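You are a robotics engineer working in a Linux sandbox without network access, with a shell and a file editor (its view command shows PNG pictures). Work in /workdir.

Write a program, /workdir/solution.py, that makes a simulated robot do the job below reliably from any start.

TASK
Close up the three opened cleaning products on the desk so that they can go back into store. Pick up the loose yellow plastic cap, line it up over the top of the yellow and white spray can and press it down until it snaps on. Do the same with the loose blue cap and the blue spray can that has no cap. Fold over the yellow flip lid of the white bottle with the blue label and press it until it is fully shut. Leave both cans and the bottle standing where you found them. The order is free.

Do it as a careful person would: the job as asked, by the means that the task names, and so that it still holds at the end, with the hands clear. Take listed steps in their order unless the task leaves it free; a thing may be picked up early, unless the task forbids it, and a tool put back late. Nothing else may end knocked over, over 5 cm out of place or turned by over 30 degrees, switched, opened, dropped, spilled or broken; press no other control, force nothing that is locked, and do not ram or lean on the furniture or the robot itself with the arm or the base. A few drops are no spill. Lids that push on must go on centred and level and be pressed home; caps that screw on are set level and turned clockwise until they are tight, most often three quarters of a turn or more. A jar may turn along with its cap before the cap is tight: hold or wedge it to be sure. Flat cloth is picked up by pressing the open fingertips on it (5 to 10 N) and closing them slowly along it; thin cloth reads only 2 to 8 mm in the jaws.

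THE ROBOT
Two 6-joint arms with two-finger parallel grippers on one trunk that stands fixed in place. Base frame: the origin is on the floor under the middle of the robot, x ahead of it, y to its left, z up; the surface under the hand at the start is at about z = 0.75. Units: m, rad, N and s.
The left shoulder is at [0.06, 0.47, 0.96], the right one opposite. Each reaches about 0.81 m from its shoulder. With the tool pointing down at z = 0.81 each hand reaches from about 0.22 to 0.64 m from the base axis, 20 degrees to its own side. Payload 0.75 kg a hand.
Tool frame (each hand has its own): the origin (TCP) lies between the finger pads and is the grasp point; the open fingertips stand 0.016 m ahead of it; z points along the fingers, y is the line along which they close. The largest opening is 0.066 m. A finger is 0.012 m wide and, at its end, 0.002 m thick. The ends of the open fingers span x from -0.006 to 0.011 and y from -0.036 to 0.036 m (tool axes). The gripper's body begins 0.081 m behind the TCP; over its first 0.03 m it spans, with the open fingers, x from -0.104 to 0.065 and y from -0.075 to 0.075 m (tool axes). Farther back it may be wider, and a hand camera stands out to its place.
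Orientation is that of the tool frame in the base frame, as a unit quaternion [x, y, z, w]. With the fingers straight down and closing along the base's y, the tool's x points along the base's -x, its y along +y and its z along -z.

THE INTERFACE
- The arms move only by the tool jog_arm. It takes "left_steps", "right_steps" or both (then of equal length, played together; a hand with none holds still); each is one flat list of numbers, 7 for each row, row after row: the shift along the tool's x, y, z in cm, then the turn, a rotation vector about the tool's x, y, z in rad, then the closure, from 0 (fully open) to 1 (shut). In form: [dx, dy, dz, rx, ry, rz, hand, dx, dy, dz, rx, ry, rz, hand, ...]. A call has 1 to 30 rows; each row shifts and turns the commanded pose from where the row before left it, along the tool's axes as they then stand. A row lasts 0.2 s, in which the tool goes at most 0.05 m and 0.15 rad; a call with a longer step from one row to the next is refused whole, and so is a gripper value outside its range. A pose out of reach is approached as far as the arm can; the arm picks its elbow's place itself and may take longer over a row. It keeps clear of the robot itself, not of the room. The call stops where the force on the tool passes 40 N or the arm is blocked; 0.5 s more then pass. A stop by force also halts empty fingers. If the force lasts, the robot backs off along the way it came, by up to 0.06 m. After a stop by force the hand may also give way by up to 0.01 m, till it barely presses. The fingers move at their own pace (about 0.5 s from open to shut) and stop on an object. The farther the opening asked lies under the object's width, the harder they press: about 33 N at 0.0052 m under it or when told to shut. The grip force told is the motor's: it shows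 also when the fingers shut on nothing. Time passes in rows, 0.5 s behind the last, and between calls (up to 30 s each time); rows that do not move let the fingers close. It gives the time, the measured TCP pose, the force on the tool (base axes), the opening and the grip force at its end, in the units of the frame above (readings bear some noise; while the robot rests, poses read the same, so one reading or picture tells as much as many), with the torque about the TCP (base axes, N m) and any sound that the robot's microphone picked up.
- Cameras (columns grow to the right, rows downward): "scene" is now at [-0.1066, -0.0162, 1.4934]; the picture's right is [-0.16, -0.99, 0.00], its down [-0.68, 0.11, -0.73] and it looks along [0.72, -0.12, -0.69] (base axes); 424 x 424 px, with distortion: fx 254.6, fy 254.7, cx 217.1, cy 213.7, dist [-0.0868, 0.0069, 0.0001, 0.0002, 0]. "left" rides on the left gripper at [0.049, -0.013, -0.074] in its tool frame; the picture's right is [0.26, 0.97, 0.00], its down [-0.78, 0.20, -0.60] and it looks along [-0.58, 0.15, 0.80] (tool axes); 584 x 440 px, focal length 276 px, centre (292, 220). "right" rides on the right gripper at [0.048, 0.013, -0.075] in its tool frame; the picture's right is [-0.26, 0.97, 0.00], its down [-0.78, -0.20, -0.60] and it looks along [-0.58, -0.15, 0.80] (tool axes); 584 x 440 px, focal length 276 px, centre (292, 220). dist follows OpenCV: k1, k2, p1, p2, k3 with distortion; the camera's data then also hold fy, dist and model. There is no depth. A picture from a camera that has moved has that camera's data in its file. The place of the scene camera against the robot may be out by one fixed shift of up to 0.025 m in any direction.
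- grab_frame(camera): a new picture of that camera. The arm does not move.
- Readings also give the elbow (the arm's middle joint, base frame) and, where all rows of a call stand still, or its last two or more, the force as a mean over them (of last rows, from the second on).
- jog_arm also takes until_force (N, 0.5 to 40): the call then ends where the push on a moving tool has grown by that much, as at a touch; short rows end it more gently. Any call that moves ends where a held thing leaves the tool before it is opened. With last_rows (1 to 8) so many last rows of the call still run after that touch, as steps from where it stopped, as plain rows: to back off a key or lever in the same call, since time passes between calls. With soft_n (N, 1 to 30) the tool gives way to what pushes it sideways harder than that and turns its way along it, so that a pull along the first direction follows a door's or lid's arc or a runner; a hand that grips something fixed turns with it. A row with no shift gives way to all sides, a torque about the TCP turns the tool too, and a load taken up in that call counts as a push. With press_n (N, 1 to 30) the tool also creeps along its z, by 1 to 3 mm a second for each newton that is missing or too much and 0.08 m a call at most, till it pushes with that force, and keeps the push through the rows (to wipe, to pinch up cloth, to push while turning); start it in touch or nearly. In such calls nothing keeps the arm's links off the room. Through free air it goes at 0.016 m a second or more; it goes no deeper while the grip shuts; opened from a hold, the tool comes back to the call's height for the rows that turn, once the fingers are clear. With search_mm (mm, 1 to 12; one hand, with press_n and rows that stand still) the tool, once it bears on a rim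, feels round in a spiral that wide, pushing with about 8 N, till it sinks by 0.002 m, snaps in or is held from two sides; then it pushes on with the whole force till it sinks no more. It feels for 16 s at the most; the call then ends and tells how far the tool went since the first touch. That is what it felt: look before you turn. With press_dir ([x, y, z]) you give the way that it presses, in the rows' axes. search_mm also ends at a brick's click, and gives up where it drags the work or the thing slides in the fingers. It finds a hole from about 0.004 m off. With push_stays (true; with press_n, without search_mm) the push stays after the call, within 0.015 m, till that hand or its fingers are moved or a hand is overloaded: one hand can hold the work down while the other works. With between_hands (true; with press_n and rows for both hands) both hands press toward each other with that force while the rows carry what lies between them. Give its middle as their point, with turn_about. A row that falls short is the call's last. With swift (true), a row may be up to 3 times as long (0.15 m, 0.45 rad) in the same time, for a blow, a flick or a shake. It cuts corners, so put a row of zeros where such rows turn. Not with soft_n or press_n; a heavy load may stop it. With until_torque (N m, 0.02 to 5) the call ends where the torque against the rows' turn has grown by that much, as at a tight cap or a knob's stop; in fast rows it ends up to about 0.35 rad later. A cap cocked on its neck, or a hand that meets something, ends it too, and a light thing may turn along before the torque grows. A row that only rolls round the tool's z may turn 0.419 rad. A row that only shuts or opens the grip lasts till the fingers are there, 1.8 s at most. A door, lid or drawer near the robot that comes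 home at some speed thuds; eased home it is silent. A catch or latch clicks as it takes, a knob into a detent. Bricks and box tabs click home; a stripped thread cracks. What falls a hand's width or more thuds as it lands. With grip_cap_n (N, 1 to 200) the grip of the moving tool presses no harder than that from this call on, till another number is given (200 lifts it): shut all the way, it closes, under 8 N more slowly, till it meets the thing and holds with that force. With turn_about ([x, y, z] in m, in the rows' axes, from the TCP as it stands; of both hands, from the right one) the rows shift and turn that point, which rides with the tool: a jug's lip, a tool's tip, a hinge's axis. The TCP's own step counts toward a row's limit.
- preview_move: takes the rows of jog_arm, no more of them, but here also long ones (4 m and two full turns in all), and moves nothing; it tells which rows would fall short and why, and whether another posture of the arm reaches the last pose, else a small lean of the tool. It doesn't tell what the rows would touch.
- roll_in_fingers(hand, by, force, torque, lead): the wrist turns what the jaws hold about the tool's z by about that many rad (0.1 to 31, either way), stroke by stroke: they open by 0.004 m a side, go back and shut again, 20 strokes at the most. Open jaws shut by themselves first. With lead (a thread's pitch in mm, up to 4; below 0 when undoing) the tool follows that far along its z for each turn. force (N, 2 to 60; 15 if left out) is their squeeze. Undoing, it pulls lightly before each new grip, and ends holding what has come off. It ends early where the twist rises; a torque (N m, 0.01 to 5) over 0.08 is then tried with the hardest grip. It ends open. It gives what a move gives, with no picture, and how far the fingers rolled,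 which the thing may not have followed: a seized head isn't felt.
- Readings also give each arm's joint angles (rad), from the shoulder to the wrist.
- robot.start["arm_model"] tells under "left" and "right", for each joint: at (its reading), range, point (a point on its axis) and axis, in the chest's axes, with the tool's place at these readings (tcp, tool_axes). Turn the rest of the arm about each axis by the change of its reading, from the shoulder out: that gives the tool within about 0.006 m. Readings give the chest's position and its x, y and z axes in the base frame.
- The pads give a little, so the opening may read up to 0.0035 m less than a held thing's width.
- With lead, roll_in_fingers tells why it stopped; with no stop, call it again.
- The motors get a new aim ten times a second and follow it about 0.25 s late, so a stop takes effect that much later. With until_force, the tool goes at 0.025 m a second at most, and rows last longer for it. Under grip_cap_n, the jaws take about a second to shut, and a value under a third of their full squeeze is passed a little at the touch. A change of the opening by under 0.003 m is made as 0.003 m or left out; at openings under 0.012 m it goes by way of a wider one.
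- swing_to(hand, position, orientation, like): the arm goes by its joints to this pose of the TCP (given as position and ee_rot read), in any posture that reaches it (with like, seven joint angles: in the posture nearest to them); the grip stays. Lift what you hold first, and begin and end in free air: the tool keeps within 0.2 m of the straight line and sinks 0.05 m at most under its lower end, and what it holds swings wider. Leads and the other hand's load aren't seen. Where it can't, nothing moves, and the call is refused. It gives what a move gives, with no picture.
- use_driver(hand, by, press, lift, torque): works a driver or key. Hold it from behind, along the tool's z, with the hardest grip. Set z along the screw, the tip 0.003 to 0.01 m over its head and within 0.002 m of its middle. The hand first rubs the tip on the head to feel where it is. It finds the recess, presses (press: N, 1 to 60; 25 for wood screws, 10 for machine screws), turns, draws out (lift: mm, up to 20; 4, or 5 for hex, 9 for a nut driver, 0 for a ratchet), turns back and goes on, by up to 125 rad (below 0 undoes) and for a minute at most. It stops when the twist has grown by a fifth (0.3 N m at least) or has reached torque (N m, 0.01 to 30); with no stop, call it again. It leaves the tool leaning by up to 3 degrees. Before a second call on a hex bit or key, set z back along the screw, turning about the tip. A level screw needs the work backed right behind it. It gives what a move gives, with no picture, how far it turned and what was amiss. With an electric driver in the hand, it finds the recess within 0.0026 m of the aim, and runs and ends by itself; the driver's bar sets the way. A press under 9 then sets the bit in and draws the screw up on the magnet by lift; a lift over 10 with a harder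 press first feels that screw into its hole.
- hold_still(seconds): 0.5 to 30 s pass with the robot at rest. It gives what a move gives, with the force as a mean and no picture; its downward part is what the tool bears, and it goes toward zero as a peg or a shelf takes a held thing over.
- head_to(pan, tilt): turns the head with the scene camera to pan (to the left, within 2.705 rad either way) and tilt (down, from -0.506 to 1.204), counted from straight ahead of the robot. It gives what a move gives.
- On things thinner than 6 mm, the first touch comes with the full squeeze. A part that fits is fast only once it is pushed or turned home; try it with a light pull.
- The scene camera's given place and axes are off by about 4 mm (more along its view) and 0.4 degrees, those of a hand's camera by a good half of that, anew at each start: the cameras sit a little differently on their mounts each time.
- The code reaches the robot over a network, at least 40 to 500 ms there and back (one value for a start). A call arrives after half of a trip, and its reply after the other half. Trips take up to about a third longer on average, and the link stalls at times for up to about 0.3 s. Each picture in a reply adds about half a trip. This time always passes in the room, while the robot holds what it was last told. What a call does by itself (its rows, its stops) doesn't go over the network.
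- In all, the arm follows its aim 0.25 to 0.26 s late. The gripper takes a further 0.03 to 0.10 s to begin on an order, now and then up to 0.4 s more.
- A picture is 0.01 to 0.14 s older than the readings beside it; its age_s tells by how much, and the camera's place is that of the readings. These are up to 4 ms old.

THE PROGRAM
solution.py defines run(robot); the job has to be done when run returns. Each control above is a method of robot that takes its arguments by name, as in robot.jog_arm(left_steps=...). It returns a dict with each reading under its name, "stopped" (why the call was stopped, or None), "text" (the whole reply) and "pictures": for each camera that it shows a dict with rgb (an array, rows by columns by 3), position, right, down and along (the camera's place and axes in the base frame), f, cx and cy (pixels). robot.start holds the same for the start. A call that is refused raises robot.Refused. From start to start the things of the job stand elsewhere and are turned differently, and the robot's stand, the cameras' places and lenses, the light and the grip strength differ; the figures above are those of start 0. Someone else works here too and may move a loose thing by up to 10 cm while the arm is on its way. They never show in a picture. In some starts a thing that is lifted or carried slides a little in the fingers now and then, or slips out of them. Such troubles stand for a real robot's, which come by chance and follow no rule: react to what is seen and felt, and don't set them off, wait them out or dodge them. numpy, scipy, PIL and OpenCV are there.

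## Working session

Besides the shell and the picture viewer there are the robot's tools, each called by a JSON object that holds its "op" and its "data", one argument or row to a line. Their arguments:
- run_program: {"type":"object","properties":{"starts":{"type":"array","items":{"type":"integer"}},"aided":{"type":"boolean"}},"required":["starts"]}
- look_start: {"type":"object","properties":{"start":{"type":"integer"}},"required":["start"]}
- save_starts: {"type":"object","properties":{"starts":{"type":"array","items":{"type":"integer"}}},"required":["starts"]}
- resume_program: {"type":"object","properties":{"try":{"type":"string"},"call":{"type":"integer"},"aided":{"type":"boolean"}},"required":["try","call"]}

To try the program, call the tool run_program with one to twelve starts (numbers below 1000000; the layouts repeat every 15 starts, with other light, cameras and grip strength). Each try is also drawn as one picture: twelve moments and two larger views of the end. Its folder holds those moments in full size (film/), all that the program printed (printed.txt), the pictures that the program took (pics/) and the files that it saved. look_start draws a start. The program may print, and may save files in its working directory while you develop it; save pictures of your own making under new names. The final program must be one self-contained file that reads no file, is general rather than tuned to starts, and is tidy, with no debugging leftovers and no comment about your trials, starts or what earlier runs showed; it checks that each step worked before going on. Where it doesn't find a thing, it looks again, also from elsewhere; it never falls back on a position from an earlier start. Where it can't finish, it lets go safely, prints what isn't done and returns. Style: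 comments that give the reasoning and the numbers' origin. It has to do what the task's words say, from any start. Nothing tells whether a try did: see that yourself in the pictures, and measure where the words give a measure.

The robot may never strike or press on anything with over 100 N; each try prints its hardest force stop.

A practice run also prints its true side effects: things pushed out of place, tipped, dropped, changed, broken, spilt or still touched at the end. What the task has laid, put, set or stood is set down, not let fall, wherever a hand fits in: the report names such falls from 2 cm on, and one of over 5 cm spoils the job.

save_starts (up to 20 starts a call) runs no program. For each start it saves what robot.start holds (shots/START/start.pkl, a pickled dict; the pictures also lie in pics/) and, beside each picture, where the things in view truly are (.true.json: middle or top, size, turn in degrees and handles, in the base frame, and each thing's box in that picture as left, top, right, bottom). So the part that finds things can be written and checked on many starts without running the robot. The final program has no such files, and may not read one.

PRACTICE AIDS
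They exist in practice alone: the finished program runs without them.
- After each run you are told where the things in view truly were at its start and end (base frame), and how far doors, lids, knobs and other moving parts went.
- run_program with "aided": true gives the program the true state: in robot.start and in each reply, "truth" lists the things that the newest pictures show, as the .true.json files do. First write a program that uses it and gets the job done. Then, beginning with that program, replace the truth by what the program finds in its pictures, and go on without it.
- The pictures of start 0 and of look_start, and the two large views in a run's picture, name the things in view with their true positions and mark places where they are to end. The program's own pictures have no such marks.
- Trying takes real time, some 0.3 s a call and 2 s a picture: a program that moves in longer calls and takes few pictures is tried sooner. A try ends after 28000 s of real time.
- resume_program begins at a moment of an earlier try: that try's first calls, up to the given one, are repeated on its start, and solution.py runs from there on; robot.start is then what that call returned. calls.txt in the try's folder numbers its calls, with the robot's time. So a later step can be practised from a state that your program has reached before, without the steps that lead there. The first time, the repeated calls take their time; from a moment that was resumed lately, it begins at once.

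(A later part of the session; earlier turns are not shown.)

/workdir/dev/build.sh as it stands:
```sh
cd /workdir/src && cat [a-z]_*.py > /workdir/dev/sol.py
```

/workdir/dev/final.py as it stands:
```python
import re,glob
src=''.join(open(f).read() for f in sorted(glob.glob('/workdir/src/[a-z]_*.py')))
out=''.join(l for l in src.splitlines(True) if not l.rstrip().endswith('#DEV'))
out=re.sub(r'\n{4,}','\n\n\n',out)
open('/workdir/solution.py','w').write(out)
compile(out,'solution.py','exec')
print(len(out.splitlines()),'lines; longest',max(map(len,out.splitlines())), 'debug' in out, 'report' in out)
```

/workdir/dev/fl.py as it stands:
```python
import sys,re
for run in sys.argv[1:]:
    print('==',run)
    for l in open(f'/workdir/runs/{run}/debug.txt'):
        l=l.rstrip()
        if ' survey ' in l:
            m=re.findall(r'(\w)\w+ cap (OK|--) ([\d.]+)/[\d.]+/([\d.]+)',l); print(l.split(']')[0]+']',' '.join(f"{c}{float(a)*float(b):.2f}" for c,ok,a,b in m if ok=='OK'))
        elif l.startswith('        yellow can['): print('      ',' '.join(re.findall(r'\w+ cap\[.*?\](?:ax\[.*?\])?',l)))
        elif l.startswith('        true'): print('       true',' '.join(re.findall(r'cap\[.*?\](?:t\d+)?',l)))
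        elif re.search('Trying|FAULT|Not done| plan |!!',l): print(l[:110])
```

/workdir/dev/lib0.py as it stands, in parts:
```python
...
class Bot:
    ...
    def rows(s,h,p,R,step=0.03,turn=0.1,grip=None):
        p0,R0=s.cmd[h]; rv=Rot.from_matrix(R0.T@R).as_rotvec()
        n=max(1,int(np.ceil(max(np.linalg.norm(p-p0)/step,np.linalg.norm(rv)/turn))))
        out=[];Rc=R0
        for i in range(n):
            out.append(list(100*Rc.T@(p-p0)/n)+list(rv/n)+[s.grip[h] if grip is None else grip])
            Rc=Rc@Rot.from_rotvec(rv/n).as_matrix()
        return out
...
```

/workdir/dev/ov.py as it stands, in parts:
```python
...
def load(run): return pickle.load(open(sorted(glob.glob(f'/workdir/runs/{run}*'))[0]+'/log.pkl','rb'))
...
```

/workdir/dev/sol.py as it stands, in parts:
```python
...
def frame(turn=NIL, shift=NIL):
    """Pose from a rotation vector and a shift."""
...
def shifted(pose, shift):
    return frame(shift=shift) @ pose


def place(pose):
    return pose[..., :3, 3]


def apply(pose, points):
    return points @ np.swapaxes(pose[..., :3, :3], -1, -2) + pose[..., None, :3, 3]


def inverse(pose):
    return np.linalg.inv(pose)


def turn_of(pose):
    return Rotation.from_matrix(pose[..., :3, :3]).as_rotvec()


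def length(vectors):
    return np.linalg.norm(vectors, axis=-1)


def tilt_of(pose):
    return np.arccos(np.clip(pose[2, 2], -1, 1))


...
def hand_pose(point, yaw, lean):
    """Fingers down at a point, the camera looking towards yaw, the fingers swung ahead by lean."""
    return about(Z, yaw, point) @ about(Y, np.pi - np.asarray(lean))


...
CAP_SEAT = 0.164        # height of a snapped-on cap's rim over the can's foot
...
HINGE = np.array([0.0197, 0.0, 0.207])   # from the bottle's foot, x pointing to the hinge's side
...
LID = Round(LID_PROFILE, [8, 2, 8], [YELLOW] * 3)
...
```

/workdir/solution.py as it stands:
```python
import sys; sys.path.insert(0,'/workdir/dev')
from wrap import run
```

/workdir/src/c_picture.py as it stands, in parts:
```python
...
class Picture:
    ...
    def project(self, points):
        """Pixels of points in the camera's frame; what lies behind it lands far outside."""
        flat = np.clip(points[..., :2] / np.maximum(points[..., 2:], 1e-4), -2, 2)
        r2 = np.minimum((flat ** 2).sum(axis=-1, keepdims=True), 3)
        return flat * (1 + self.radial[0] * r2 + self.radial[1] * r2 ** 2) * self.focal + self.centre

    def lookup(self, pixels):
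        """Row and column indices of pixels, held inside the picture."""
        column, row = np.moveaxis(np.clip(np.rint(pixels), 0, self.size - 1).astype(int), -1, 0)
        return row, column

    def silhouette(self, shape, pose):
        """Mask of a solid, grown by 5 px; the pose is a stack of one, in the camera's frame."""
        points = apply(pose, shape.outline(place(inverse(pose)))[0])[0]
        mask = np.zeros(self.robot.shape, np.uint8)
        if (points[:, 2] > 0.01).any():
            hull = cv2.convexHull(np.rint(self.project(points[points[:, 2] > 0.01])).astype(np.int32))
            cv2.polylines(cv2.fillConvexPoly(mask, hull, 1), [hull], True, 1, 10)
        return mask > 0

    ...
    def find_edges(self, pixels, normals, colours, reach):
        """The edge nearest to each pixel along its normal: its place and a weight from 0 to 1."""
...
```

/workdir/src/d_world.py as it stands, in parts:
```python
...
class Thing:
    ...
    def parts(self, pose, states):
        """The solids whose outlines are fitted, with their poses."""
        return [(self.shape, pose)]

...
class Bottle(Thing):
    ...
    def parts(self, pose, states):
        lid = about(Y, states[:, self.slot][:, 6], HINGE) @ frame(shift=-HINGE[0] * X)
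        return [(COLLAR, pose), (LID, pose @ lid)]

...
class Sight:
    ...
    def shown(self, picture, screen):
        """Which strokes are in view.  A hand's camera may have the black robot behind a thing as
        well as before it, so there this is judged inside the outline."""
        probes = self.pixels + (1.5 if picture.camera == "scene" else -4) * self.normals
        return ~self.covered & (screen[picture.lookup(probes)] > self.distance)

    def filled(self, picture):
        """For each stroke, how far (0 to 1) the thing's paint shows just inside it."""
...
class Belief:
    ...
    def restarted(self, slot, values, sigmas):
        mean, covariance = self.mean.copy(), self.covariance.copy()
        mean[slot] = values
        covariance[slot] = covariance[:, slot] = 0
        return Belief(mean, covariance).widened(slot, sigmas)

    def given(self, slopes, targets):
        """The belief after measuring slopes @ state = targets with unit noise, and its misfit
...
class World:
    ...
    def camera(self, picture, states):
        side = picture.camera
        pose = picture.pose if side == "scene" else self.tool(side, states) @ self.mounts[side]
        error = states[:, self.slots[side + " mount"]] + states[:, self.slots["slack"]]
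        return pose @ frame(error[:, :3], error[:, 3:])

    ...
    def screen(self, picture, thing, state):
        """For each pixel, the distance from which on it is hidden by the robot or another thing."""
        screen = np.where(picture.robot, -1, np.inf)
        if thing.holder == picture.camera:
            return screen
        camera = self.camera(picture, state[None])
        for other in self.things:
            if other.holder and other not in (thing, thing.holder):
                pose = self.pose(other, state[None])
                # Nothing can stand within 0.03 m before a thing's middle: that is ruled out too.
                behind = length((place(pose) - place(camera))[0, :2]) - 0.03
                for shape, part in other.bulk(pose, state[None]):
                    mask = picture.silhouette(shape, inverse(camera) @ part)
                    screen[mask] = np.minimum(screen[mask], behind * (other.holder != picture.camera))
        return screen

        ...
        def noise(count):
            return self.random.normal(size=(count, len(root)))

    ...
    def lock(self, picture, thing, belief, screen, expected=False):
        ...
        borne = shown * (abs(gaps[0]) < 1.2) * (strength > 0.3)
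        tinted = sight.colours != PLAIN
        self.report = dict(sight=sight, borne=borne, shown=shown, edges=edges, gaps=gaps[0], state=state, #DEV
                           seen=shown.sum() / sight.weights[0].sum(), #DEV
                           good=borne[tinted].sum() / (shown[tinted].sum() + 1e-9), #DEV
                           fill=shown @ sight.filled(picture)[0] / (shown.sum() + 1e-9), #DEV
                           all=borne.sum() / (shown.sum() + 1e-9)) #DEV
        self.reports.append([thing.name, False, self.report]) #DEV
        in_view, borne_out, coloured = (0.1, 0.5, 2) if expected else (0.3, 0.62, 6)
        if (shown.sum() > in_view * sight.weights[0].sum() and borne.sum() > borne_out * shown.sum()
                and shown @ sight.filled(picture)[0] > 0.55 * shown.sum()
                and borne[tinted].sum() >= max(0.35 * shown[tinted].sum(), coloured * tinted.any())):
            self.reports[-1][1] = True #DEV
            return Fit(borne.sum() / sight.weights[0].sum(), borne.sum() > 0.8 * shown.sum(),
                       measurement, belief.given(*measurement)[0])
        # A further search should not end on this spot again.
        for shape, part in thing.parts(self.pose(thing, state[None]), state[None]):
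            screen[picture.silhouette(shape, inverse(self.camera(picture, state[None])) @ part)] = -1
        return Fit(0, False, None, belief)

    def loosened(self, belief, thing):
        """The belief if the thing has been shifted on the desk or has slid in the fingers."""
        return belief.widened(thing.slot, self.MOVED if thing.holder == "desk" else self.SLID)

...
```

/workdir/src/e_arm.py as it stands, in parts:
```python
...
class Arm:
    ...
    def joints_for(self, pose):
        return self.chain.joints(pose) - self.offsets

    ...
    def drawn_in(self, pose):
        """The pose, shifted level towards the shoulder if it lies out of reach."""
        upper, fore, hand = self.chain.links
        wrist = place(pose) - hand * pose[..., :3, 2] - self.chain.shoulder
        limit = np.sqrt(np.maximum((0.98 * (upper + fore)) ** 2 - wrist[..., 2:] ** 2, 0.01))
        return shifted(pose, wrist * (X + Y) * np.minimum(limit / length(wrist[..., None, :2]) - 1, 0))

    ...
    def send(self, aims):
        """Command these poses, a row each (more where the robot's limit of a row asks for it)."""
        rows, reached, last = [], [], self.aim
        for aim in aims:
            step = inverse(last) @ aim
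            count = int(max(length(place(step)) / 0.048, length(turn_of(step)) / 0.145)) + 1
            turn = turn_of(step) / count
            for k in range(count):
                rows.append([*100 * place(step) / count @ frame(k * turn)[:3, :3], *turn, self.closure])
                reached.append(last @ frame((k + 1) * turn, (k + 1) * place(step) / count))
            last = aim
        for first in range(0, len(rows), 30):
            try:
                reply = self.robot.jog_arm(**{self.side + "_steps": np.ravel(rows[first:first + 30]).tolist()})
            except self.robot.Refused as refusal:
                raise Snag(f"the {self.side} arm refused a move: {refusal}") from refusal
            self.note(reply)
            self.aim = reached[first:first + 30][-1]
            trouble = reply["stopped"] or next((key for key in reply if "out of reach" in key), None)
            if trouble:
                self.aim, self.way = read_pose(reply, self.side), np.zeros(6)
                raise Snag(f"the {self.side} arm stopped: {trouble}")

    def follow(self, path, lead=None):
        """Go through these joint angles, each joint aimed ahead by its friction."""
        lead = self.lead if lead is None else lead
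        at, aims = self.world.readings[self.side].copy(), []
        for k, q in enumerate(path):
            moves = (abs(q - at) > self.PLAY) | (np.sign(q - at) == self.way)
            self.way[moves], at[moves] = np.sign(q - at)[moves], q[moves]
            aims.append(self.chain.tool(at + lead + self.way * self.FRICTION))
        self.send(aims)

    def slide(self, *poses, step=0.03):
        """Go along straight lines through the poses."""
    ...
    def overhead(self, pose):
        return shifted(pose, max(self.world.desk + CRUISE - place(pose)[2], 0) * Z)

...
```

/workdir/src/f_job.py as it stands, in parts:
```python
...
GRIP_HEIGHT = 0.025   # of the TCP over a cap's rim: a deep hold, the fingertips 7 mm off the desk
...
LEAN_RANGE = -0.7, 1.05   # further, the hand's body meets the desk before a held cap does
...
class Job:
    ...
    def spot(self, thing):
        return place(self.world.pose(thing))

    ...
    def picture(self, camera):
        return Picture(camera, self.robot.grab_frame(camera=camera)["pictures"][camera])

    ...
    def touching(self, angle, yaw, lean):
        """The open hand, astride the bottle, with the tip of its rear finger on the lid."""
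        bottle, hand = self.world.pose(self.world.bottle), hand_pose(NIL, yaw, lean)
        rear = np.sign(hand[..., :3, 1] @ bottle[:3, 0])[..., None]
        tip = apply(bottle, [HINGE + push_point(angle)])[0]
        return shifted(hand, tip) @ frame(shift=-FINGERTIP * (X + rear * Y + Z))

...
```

{"op": "run_program", "data": {
  "starts": [49,46,54,60,55,57],
  "aided": true
}}

```text
start 49: the program ran to its end; ended at 357 s after 149 calls; force stops 0; side effects: none; picture: runs/022_start49/film.png
truly, at the start (base frame, m): furniture polish can middle [0.454, 0.141, 0.847], turned -109.0 degrees; air freshener can middle [0.503, -0.067, 0.847], turned -113.0 degrees; cream cleaner flip lid middle [0.421, 0.23, 0.974], turned to 110.0 degrees (shut 0.0, open 150.0); cream cleaner middle [0.39, 0.23, 0.853], turned -90.0 degrees; lid middle [0.27, -0.13, 0.776], turned -90.0 degrees; lid middle [0.27, 0.09, 0.776], turned -90.0 degrees
truly, at the end (base frame, m): furniture polish can middle [0.454, 0.141, 0.847], turned -109.0 degrees; air freshener can middle [0.503, -0.068, 0.847], turned -114.0 degrees; cream cleaner flip lid middle [0.39, 0.23, 0.96], turned to -0.0 degrees (shut 0.0, open 150.0); cream cleaner middle [0.39, 0.23, 0.853], turned -90.0 degrees
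truly, parts that move: cream cleaner flip lid turns from 0 (shut) to 150 (open) degrees: 110 at the start, -0 to 110 on the way, -0 at the end; spray trigger turns from 0 (shut) to 19 (open) degrees: -0 at the start, -0 to -0 on the way, -0 at the end; spray nozzle turns from 0 (shut) to 90 (open) degrees: 0 at the start, 0 to 0 on the way, 0 at the end
FAULT shift ['yellow can', -0.06, 0.07]
Trying again: the yellow cap needs a new grip
Trying again: no arm can carry the yellow cap to its can
END t 357.0 calls 149 pics 32 cpu 98

start 46: the program ran to its end; ended at 735 s after 149 calls; force stops 0; side effects: none; picture: runs/022_start46/film.png
truly, at the start (base frame, m): furniture polish can middle [0.487, -0.068, 0.847], turned -141.0 degrees; air freshener can middle [0.341, -0.255, 0.847], turned -99.0 degrees; cream cleaner flip lid middle [0.371, 0.13, 0.974], turned to 110.0 degrees (shut 0.0, open 150.0); cream cleaner middle [0.34, 0.13, 0.853], turned -90.0 degrees; lid middle [0.22, -0.23, 0.776], turned -90.0 degrees; lid middle [0.22, -0.01, 0.776], turned -90.0 degrees
truly, at the end (base frame, m): furniture polish can middle [0.487, -0.068, 0.847], turned -141.0 degrees; air freshener can middle [0.341, -0.255, 0.847], turned -99.0 degrees; cream cleaner flip lid middle [0.34, 0.13, 0.96], turned to -0.0 degrees (shut 0.0, open 150.0); lid middle [0.341, -0.255, 0.94], turned 120.0 degrees; squeegee middle [0.24, 0.67, 0.762], turned -90.0 degrees; paper ball middle [0.43, 0.611, 0.766], turned -90.0 degrees; paper cup middle [0.5, 0.73, 0.806], turned -90.0 degrees
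truly, parts that move: cream cleaner flip lid turns from 0 (shut) to 150 (open) degrees: 110 at the start, -0 to 110 on the way, -0 at the end
FAULT phantom [0.3 0. ]
Trying again: no arm can carry the yellow cap to its can
Trying again: no arm can carry the yellow cap to its can
Trying again: no arm can carry the yellow cap to its can
Trying again: no arm can carry the yellow cap to its can
Trying again: no arm can carry the yellow cap to its can
Trying again: no arm can carry the yellow cap to its can
Trying again: no arm can carry the yellow cap to its can
Trying again: no arm can carry the yellow cap to its can
Trying again: no arm can carry the yellow cap to its can
Trying again: no arm can carry the yellow cap to its can
Trying again: no arm can carry the yellow cap to its can
Trying again: no arm can carry the yellow cap to its can
Not done: the yellow cap is not on its can
END t 734.8 calls 149 pics 38 cpu 529

start 54: the program ran to its end; ended at 318 s after 166 calls; force stops 0; side effects: none; picture: runs/022_start54/film.png
truly, at the start (base frame, m): furniture polish can middle [0.454, 0.091, 0.847], turned 142.0 degrees; air freshener can middle [0.33, -0.17, 0.847], turned -170.0 degrees; cream cleaner flip lid middle [0.371, 0.13, 0.974], turned to 110.0 degrees (shut 0.0, open 150.0); cream cleaner middle [0.34, 0.13, 0.853], turned -90.0 degrees; lid middle [0.22, -0.23, 0.776], turned -90.0 degrees; lid middle [0.22, -0.01, 0.776], turned -90.0 degrees
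truly, at the end (base frame, m): furniture polish can middle [0.455, 0.093, 0.847], turned 142.0 degrees; air freshener can middle [0.331, -0.169, 0.847], turned -169.0 degrees; cream cleaner flip lid middle [0.34, 0.13, 0.96], turned to -0.0 degrees (shut 0.0, open 150.0); lid middle [0.331, -0.169, 0.94], turned 136.0 degrees; squeegee middle [0.24, 0.67, 0.762], turned -90.0 degrees; paper ball middle [0.43, 0.611, 0.766], turned -90.0 degrees; spray nozzle middle [0.683, -0.441, 0.995], turned to 0.0 degrees (shut 0.0, open 90.0); spray head middle [0.666, -0.39, 0.884], turned -71.0 degrees; spray trigger middle [0.676, -0.419, 0.96], turned to -0.0 degrees (shut 0.0, open 19.0)
truly, parts that move: cream cleaner flip lid turns from 0 (shut) to 150 (open) degrees: 110 at the start, -0 to 110 on the way, -0 at the end; spray nozzle turns from 0 (shut) to 90 (open) degrees: 0 at the start, 0 to 0 on the way, 0 at the end; spray trigger turns from 0 (shut) to 19 (open) degrees: -0 at the start, -0 to -0 on the way, -0 at the end
FAULT phantom [ 0.3 -0. ]
Trying again: the yellow cap first had to be stood up within reach
END t 317.8 calls 166 pics 29 cpu 75

start 60: the program ran to its end; ended at 231 s after 129 calls; force stops 0; side effects: none; picture: runs/022_start60/film.png
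truly, at the start (base frame, m): furniture polish can middle [0.49, -0.238, 0.847], turned 135.0 degrees; air freshener can middle [0.395, -0.373, 0.847], turned 170.0 degrees; cream cleaner flip lid middle [0.421, 0.08, 0.974], turned to 110.0 degrees (shut 0.0, open 150.0); cream cleaner middle [0.39, 0.08, 0.853], turned -90.0 degrees; lid middle [0.27, -0.06, 0.776], turned -90.0 degrees; lid middle [0.27, -0.28, 0.776], turned -90.0 degrees
truly, at the end (base frame, m): furniture polish can middle [0.491, -0.238, 0.847], turned 135.0 degrees; air freshener can middle [0.395, -0.373, 0.847], turned 170.0 degrees; cream cleaner flip lid middle [0.39, 0.08, 0.96], turned to -0.0 degrees (shut 0.0, open 150.0); lid middle [0.395, -0.373, 0.94], turned -53.0 degrees; squeegee middle [0.29, 0.62, 0.762], turned -90.0 degrees; lid middle [0.491, -0.238, 0.94], turned 146.0 degrees; paper ball middle [0.48, 0.561, 0.766], turned -90.0 degrees
truly, parts that move: cream cleaner flip lid turns from 0 (shut) to 150 (open) degrees: 110 at the start, -0 to 110 on the way, -0 at the end; spray trigger turns from 0 (shut) to 19 (open) degrees: -0 at the start, -0 to -0 on the way, -0 at the end; spray nozzle turns from 0 (shut) to 90 (open) degrees: 0 at the start, 0 to 0 on the way, 0 at the end
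FAULT phantom [ 0.3 -0.3]
END t 230.8 calls 129 pics 24 cpu 32

start 55: the program ran to its end; ended at 241 s after 138 calls; force stops 0; side effects: none; picture: runs/022_start55/film.png
truly, at the start (base frame, m): furniture polish can middle [0.343, 0.029, 0.847], turned -95.0 degrees; air freshener can middle [0.409, -0.302, 0.847], turned 13.0 degrees; cream cleaner flip lid middle [0.421, 0.18, 0.974], turned to 110.0 degrees (shut 0.0, open 150.0); cream cleaner middle [0.39, 0.18, 0.853], turned -90.0 degrees; lid middle [0.27, -0.18, 0.776], turned -90.0 degrees; lid middle [0.27, 0.04, 0.776], turned -90.0 degrees
truly, at the end (base frame, m): furniture polish can middle [0.343, 0.029, 0.847], turned -95.0 degrees; air freshener can middle [0.411, -0.302, 0.847], turned 13.0 degrees; cream cleaner flip lid middle [0.39, 0.18, 0.96], turned to -0.0 degrees (shut 0.0, open 150.0); lid middle [0.411, -0.302, 0.94], turned 136.0 degrees; squeegee middle [0.29, 0.72, 0.762], turned -90.0 degrees; paper ball middle [0.48, 0.661, 0.766], turned -90.0 degrees
truly, parts that move: cream cleaner flip lid turns from 0 (shut) to 150 (open) degrees: 110 at the start, -0 to 110 on the way, -0 at the end; spray nozzle turns from 0 (shut) to 90 (open) degrees: 0 at the start, 0 to 0 on the way, 0 at the end; spray trigger turns from 0 (shut) to 19 (open) degrees: -0 at the start, -0 to -0 on the way, -0 at the end
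FAULT drop [0.233, 0.0235, 1.0683]
Trying again: the left arm stopped: the held thing left the tool
END t 240.7 calls 138 pics 32 cpu 52

start 57: the program ran to its end; ended at 1202 s after 405 calls; force stops 0; side effects: polish aerosol/cap on the floor; picture: runs/022_start57/film.png
truly, at the start (base frame, m): furniture polish can middle [0.247, -0.13, 0.847], turned -29.0 degrees; air freshener can middle [0.351, -0.433, 0.847], turned 49.0 degrees; cream cleaner flip lid middle [0.37, 0.13, 0.974], turned to 110.0 degrees (shut 0.0, open 150.0); lid middle [0.22, -0.23, 0.776], turned -90.0 degrees; paper ball middle [0.43, 0.611, 0.766], turned -90.0 degrees; paper cup middle [0.5, 0.73, 0.806], turned -90.0 degrees; squeegee middle [0.24, 0.67, 0.762], turned -90.0 degrees; cream cleaner middle [0.34, 0.13, 0.853], turned -90.0 degrees; spray head middle [0.666, -0.596, 0.884], turned -71.0 degrees
truly, at the end (base frame, m): furniture polish can middle [0.249, -0.129, 0.847], turned -29.0 degrees; air freshener can middle [0.351, -0.433, 0.847], turned 49.0 degrees; cream cleaner flip lid middle [0.34, 0.13, 0.96], turned to -0.0 degrees (shut 0.0, open 150.0); squeegee middle [0.24, 0.67, 0.762], turned -90.0 degrees; paper ball middle [0.43, 0.611, 0.766], turned -90.0 degrees; spray head middle [0.666, -0.596, 0.884], turned -71.0 degrees; lid middle [0.249, -0.129, 0.94], turned 140.0 degrees
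truly, parts that move: cream cleaner flip lid turns from 0 (shut) to 150 (open) degrees: 110 at the start, -0 to 110 on the way, -0 at the end; spray nozzle turns from 0 (shut) to 90 (open) degrees: 0 at the start, 0 to 0 on the way, 0 at the end
FAULT drop [0.3496, -0.4714, 1.0769]
Trying again: the right arm stopped: the held thing left the tool
Trying again: the blue cap is not where it should be
Trying again: cannot find the blue cap
Trying again: cannot find the blue cap
Trying again: cannot find the blue cap
Trying again: cannot find the blue cap
Trying again: the blue cap is not where it should be
Trying again: cannot find the blue cap
Trying again: cannot find the blue cap
Trying again: the blue cap is not where it should be
Trying again: cannot find the blue cap
Trying again: cannot find the blue cap
Not done: the blue cap is not on its can
END t 1202.1 calls 405 pics 130 cpu 248
```

```bash
cd /workdir; python dev/fl.py 022_start54 | cut -c1-150; echo '{}' > dev/faults.txt; cp -r src dev/src_bak2; python dev/final.py; awk 'length>104{print FILENAME": "FNR": "length}' solution.py; python - <<'E'
import ast,re
src=open('/workdir/solution.py').read(); t=ast.parse(src)
names=set()
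for n in ast.walk(t):
    if isinstance(n,(ast.FunctionDef,ast.ClassDef)): names.add(n.name)
    if isinstance(n,ast.Name) and isinstance(n.ctx,ast.Store): names.add(n.id)
    if isinstance(n,ast.Attribute) and isinstance(n.ctx,ast.Store): names.add(n.attr)
    if isinstance(n,ast.arg): names.add(n.arg)
loads=[n.id for n in ast.walk(t) if isinstance(n,ast.Name) and isinstance(n.ctx,ast.Load)]+[n.attr for n in ast.walk(t) if isinstance(n,ast.Attribute) and isinstance(n.ctx,ast.Load)]
print('never read:',[n for n in names if n not in loads])
for f in ast.walk(t):
    if isinstance(f,ast.FunctionDef):
        st={n.id for n in ast.walk(f) if isinstance(n,ast.Name) and isinstance(n.ctx,ast.Store)}|{a.arg for a in f.args.args}
        ld={n.id for n in ast.walk(f) if isinstance(n,ast.Name) and isinstance(n.ctx,ast.Load)}
        if st-ld-{'_','self'}: print(f.name,st-ld-{'_','self'})
E
```

```text
== 022_start54
[5 p0 t11] y0.57 b0.54 b0.54 y0.57 b0.54
       yellow cap[225.9  -4.8 753.6] blue cap[ 224.  -226.1  753.6]
       true 
[5 p0 t11] plan 0.17 left [ 15.  -90.2]
   !! 19 click None
FAULT phantom [ 0.3 -0. ]
[24 p5 t48] plan inf left [-180.    0. -180.]
[24 p5 t48] plan 39.93 right [-180.  -10. -180.]
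[24 p5 t48] plan inf left [-180.    0. -180.]
[24 p5 t48] plan inf left [-180.   -5. -180.]
[24 p5 t48] plan 22.04 right [-180.    -5.   -22.5]
[24 p5 t48] plan 10.01 right [127.5  45.   67.5]
Trying again: the yellow cap first had to be stood up within reach
[51 p10 t139] plan 10.34 right [127.5  45.   67.5]
   !! 101 snap None
[109 p19 t225] plan 8.54 right [-180.   10.   45.]
   !! 156 snap None
1456 lines; longest 111 False False
solution.py: 816: 111
solution.py: 857: 107
solution.py: 1067: 107
solution.py: 1132: 109
solution.py: 1321: 107
solution.py: 1360: 110
never read: ['_', '__init__']
outline {'eye'}
parts {'states'}
follow {'k'}
```

```bash
cd /workdir; for n in 816 857 1067 1132 1321 1360; do sed -n "$((n-2)),$((n+2))p" solution.py; echo ---; done; awk 'length>100' solution.py | wc -l
```

```text
        for first in range(0, len(rows), 30):
            try:
                reply = self.robot.jog_arm(**{self.side + "_steps": np.ravel(rows[first:first + 30]).tolist()})
            except self.robot.Refused as refusal:
                raise Snag(f"the {self.side} arm refused a move: {refusal}") from refusal
---
        """Up to cruising height, across by the joints and straight down to the pose."""
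        if min(place(self.pose)[2], place(pose)[2]) > self.world.desk + 0.265 and length(
                place(self.pose) - place(pose)) < 0.2 and length(turn_of(pose @ inverse(self.pose))) < 0.7:
            return self.slide(pose)
        if place(self.pose)[2] < self.world.desk + CRUISE - 0.02:
---
            raise Snag("cannot find the " + " or the ".join(t.name for t in needed if not t.holder))
        for cap in self.world.caps.values():
            if cap.holder == "desk" and all(length(self.middle(cap) - home) > 0.03 for home in self.homes):
                self.homes.append(self.middle(cap))

---
        plans = []
        for arm, (yaws, first, last) in product(self.arms.values(), ways):
            take = self.cost(arm, hand_pose(apply(start, [GRIP_HEIGHT * Z]), yaws, first), [cap, cap.holder])
            give = self.cost(arm, hand_pose(goal + GRIP_HEIGHT * Z, YAWS, last), [cap, can])
            plans.append((take.min() + give.min() + lean_cost(last),
---
        self.make_way(arm)
        self.inspect(arm, [can, cap], 0.15, yaw, 0.55, 0.29)
        if (self.spot(cap) - self.spot(can))[2] > CAP_SEAT + 0.004 or tilt_of(self.world.pose(cap)) > 0.08:
            del self.snapped[cap]
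            raise Snag(f"the {cap.name} does not sit right")
---
        """Push the lid over with one finger and press it till it clicks; tells whether it did."""
        def sweep(first, last):
            arm.slide(*[self.touching(angle, yaw, lean) for angle in np.linspace(first, last, 9)], step=0.008)

        bottle, start = self.world.bottle, self.lid_angle() + RUN_UP
---
28
```

```bash
cd /workdir/src; awk 'length>100 && $0 !~ /#DEV$/ {print FILENAME":"FNR":"$0}' *.py
```

```text
c_picture.py:63:        return flat * (1 + self.radial[0] * r2 + self.radial[1] * r2 ** 2) * self.focal + self.centre
c_picture.py:75:            hull = cv2.convexHull(np.rint(self.project(points[points[:, 2] > 0.01])).astype(np.int32))
c_picture.py:86:        return self.spread_maps[spread][(colours.astype(int), ways.astype(int), *self.lookup(pixels))]
c_picture.py:99:        best = np.arange(len(pixels)), np.argmax(peaks * np.exp(-(steps[1:-1] / reach) ** 2 * 1.5), 1)
c_picture.py:102:        offset = steps[1:-1][best[1]] + np.clip((before[best] - after[best]) / bend / 4, -0.25, 0.25)
d_world.py:225:                    screen[mask] = np.minimum(screen[mask], behind * (other.holder != picture.camera))
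d_world.py:254:            draws = np.vstack([best] + [np.tile(best, (8, 1)) + size * noise(240) for size in jitter])
d_world.py:266:            edges, strength = picture.find_edges(pixels, normals, sight.colours * sight.sides, reach)
d_world.py:285:                and borne[tinted].sum() >= max(0.35 * shown[tinted].sum(), coloured * tinted.any())):
d_world.py:291:            screen[picture.silhouette(shape, inverse(self.camera(picture, state[None])) @ part)] = -1
d_world.py:327:                others = {thing: self.loosened(prior, thing).given(*measurement)[1] for thing in seen}
d_world.py:338:        pixels = picture.project(apply(inverse(self.camera(picture, self.belief.mean[None])), points))
e_arm.py:78:        return shifted(pose, wrist * (X + Y) * np.minimum(limit / length(wrist[..., None, :2]) - 1, 0))
e_arm.py:93:                rows.append([*100 * place(step) / count @ frame(k * turn)[:3, :3], *turn, self.closure])
e_arm.py:98:                reply = self.robot.jog_arm(**{self.side + "_steps": np.ravel(rows[first:first + 30]).tolist()})
e_arm.py:103:            trouble = reply["stopped"] or next((key for key in reply if "out of reach" in key), None)
e_arm.py:139:                place(self.pose) - place(pose)) < 0.2 and length(turn_of(pose @ inverse(self.pose))) < 0.7:
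e_arm.py:143:        start, end = self.world.readings[self.side], self.joints_for(self.drawn_in(self.overhead(pose)))
f_job.py:113:                pose = arm.drawn_in(shifted(pose, point - camera - ray * (point - camera)[2] / ray[2]))
f_job.py:165:            if cap.holder == "desk" and all(length(self.middle(cap) - home) > 0.03 for home in self.homes):
f_job.py:220:            # Leaning back, the camera would not see the can; that will do for merely moving the cap.
f_job.py:227:                    for (yaws, sense), end in zip(sides, LEAN_RANGE[::-1]) for turn in (1.2, 1.4, 1.6)]
f_job.py:230:            take = self.cost(arm, hand_pose(apply(start, [GRIP_HEIGHT * Z]), yaws, first), [cap, cap.holder])
f_job.py:239:        """The hand's pose that holds the cap level, or as nearly as it can, standing on the point."""
f_job.py:422:        if (self.spot(cap) - self.spot(can))[2] > CAP_SEAT + 0.004 or tilt_of(self.world.pose(cap)) > 0.08:
f_job.py:432:        self.world.belief = self.world.belief.restarted(self.world.bottle.slot.stop - 1, angle, sigma)
f_job.py:462:            arm.slide(*[self.touching(angle, yaw, lean) for angle in np.linspace(first, last, 9)], step=0.008)
f_job.py:476:                arm.slide(shifted(arm.pose, 0.012 * (self.world.pose(bottle)[:3, 0] + Z)), step=0.008)
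```

```bash
cd /workdir/src; python - <<'E'
def edit(p,pairs):
    s=open(p).read()
    for a,b in pairs:
        assert s.count(a)==1,(p,s.count(a),a)
        s=s.replace(a,b)
    open(p,'w').write(s)
edit('c_picture.py',[
("""        return flat * (1 + self.radial[0] * r2 + self.radial[1] * r2 ** 2) * self.focal + self.centre
""","""        distortion = 1 + self.radial[0] * r2 + self.radial[1] * r2 ** 2
        return flat * distortion * self.focal + self.centre
"""),
("""        mask = np.zeros(self.robot.shape, np.uint8)
        if (points[:, 2] > 0.01).any():
            hull = cv2.convexHull(np.rint(self.project(points[points[:, 2] > 0.01])).astype(np.int32))
""","""        points = points[points[:, 2] > 0.01]
        mask = np.zeros(self.robot.shape, np.uint8)
        if len(points):
            hull = cv2.convexHull(np.rint(self.project(points)).astype(np.int32))
"""),
("""        return self.spread_maps[spread][(colours.astype(int), ways.astype(int), *self.lookup(pixels))]
""","""        rows, columns = self.lookup(pixels)
        return self.spread_maps[spread][colours.astype(int), ways.astype(int), rows, columns]
"""),
("""        best = np.arange(len(pixels)), np.argmax(peaks * np.exp(-(steps[1:-1] / reach) ** 2 * 1.5), 1)
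""","""        nearness = np.exp(-1.5 * (steps[1:-1] / reach) ** 2)
        best = np.arange(len(pixels)), np.argmax(peaks * nearness, axis=1)
"""),
("""        offset = steps[1:-1][best[1]] + np.clip((before[best] - after[best]) / bend / 4, -0.25, 0.25)
""","""        between = np.clip((before[best] - after[best]) / bend / 4, -0.25, 0.25)
        offset = steps[1:-1][best[1]] + between
"""),
])
edit('d_world.py',[
("""                behind = length((place(pose) - place(camera))[0, :2]) - 0.03
""","""                behind = length((place(pose) - place(camera))[0, :2]) - 0.03
                if other.holder == picture.camera:
                    behind = 0
"""),
("np.minimum(screen[mask], behind * (other.holder != picture.camera))","np.minimum(screen[mask], behind)"),
("""            draws = np.vstack([best] + [np.tile(best, (8, 1)) + size * noise(240) for size in jitter])
""","""            near = [np.tile(best, (8, 1)) + size * noise(240) for size in jitter]
            draws = np.vstack([best, *near])
"""),
("""            edges, strength = picture.find_edges(pixels, normals, sight.colours * sight.sides, reach)
""","""            colours = sight.colours * sight.sides
            edges, strength = picture.find_edges(pixels, normals, colours, reach)
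"""),
("""        in_view, borne_out, coloured = (0.1, 0.5, 2) if expected else (0.3, 0.62, 6)
        if (shown.sum() > in_view * sight.weights[0].sum() and borne.sum() > borne_out * shown.sum()
                and shown @ sight.filled(picture)[0] > 0.55 * shown.sum()
                and borne[tinted].sum() >= max(0.35 * shown[tinted].sum(), coloured * tinted.any())):
""","""        # The least share of the outline in view, share of that on edges, and coloured strokes.
        # A right fit has about 0.9 of its strokes on edges, one on clutter or print about 0.4.
        in_view, borne_out, coloured = (0.1, 0.5, 2) if expected else (0.3, 0.62, 6)
        coloured = max(0.35 * shown[tinted].sum(), coloured * tinted.any())
        if (shown.sum() > in_view * sight.weights[0].sum() and borne.sum() > borne_out * shown.sum()
                and shown @ sight.filled(picture)[0] > 0.55 * shown.sum()
                and borne[tinted].sum() >= coloured):
"""),
("""        for shape, part in thing.parts(self.pose(thing, state[None]), state[None]):
            screen[picture.silhouette(shape, inverse(self.camera(picture, state[None])) @ part)] = -1
""","""        camera = self.camera(picture, state[None])
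        for shape, part in thing.parts(self.pose(thing, state[None]), state[None]):
            screen[picture.silhouette(shape, inverse(camera) @ part)] = -1
"""),
("""                others = {thing: self.loosened(prior, thing).given(*measurement)[1] for thing in seen}
""","""                others = {t: self.loosened(prior, t).given(*measurement)[1] for t in seen}
"""),
("""        pixels = picture.project(apply(inverse(self.camera(picture, self.belief.mean[None])), points))
""","""        camera = self.camera(picture, self.belief.mean[None])
        pixels = picture.project(apply(inverse(camera), points))
"""),
])
edit('e_arm.py',[
("""        return shifted(pose, wrist * (X + Y) * np.minimum(limit / length(wrist[..., None, :2]) - 1, 0))
""","""        excess = np.maximum(1 - limit / length(wrist[..., None, :2]), 0)
        return shifted(pose, -excess * wrist * (X + Y))
"""),
("""            turn = turn_of(step) / count
            for k in range(count):
                rows.append([*100 * place(step) / count @ frame(k * turn)[:3, :3], *turn, self.closure])
                reached.append(last @ frame((k + 1) * turn, (k + 1) * place(step) / count))
""","""            turn, shift = turn_of(step) / count, place(step) / count
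            for k in range(count):
                rows.append([*100 * shift @ frame(k * turn)[:3, :3], *turn, self.closure])
                reached.append(last @ frame((k + 1) * turn, (k + 1) * shift))
"""),
("""            try:
                reply = self.robot.jog_arm(**{self.side + "_steps": np.ravel(rows[first:first + 30]).tolist()})
""","""            steps = np.ravel(rows[first:first + 30]).tolist()
            try:
                reply = self.robot.jog_arm(**{self.side + "_steps": steps})
"""),
("""next((key for key in reply if "out of reach" in key), None)""","""next((k for k in reply if "out of reach" in k), None)"""),
("for k, q in enumerate(path):","for q in path:"),
("""        if min(place(self.pose)[2], place(pose)[2]) > self.world.desk + 0.265 and length(
                place(self.pose) - place(pose)) < 0.2 and length(turn_of(pose @ inverse(self.pose))) < 0.7:
            return self.slide(pose)
""","""        # A short way above the tallest of the products (0.245 m) is taken directly.
        high = min(place(self.pose)[2], place(pose)[2]) > self.world.desk + 0.265
        step = inverse(self.pose) @ pose
        if high and length(place(step)) < 0.2 and length(turn_of(step)) < 0.7:
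            return self.slide(pose)
"""),
("""        start, end = self.world.readings[self.side], self.joints_for(self.drawn_in(self.overhead(pose)))
""","""        start = self.world.readings[self.side]
        end = self.joints_for(self.drawn_in(self.overhead(pose)))
"""),
])
edit('f_job.py',[
("""                pose = arm.drawn_in(shifted(pose, point - camera - ray * (point - camera)[2] / ray[2]))
""","""                hit = camera + ray * (point - camera)[2] / ray[2]
                pose = arm.drawn_in(shifted(pose, point - hit))
"""),
("""            if cap.holder == "desk" and all(length(self.middle(cap) - home) > 0.03 for home in self.homes):
                self.homes.append(self.middle(cap))
""","""            middle = self.middle(cap)
            if cap.holder == "desk" and all(length(middle - home) > 0.03 for home in self.homes):
                self.homes.append(middle)
"""),
("# Leaning back, the camera would not see the can; that will do for merely moving the cap.","# Leaning back, the camera would not see the can, so that is only for moving the cap."),
("""                    for (yaws, sense), end in zip(sides, LEAN_RANGE[::-1]) for turn in (1.2, 1.4, 1.6)]
        plans = []
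""","""                    for (yaws, sense), end in zip(sides, LEAN_RANGE[::-1])
                    for turn in (1.2, 1.4, 1.6)]
        plans, middle = [], apply(start, [GRIP_HEIGHT * Z])
"""),
("hand_pose(apply(start, [GRIP_HEIGHT * Z]), yaws, first)","hand_pose(middle, yaws, first)"),
("The hand's pose that holds the cap level, or as nearly as it can, standing on the point.","The hand's pose that holds the cap on the point, level or as nearly as it can."),
("""        if (self.spot(cap) - self.spot(can))[2] > CAP_SEAT + 0.004 or tilt_of(self.world.pose(cap)) > 0.08:
""","""        height = (self.spot(cap) - self.spot(can))[2]
        if height > CAP_SEAT + 0.004 or tilt_of(self.world.pose(cap)) > 0.08:
"""),
("""        self.world.belief = self.world.belief.restarted(self.world.bottle.slot.stop - 1, angle, sigma)
""","""        index = self.world.bottle.slot.stop - 1
        self.world.belief = self.world.belief.restarted(index, angle, sigma)
"""),
("""            arm.slide(*[self.touching(angle, yaw, lean) for angle in np.linspace(first, last, 9)], step=0.008)
""","""            angles = np.linspace(first, last, 9)
            arm.slide(*[self.touching(angle, yaw, lean) for angle in angles], step=0.008)
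"""),
("""                arm.slide(shifted(arm.pose, 0.012 * (self.world.pose(bottle)[:3, 0] + Z)), step=0.008)
""","""                away = self.world.pose(bottle)[:3, 0] + Z
                arm.slide(shifted(arm.pose, 0.012 * away), step=0.008)
"""),
])
E
sh ../dev/build.sh; cd ../dev; python - <<'E'
# check the claims in two comments
import pickle,glob,numpy as np, sol
ok=[];bad=[]
for d in glob.glob('/workdir/runs/019_*'):
    L=pickle.load(open(d+'/log.pkl','rb'))
    for s in L['shots']:
        for n,o,r in s.get('reports',[]):
            if r and r['seen']>0.3: (ok if o else bad).append(r['all'])
print(np.percentile(ok,[5,25,50,75]),np.percentile(bad,[25,50,75,95]))
print(sol.HINGE[2]+2*sol.LID.radius)
E
cd ..; python dev/final.py
```

```text
[0.81429159 0.91992333 0.96004855 0.994968  ] [0.38055759 0.43275723 0.48677537 0.6209424 ]
0.24619999999999997
1482 lines; longest 100 False False
```

```bash
cd /workdir; cp solution.py dev/final_v2.py; grep -n "DEV\|debug\|open(\|import " solution.py; python -c "
import random; random.seed(5)
print([random.randrange(70,66000)*15+k for k in range(15)]); print([random.randrange(70,66000)*15+k for k in range(15)])"
```

```text
10:from collections import namedtuple
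11:from itertools import product
13:import cv2
14:import numpy as np
15:from scipy.spatial.transform import Rotation
[503265, 705946, 58067, 916503, 490699, 102995, 309426, 223627, 732023, 923274, 485830, 749651, 201537, 491263, 26834]
[427155, 803506, 550532, 359028, 766714, 314840, 142476, 273877, 875633, 250149, 261055, 4541, 11502, 412858, 424709]
```

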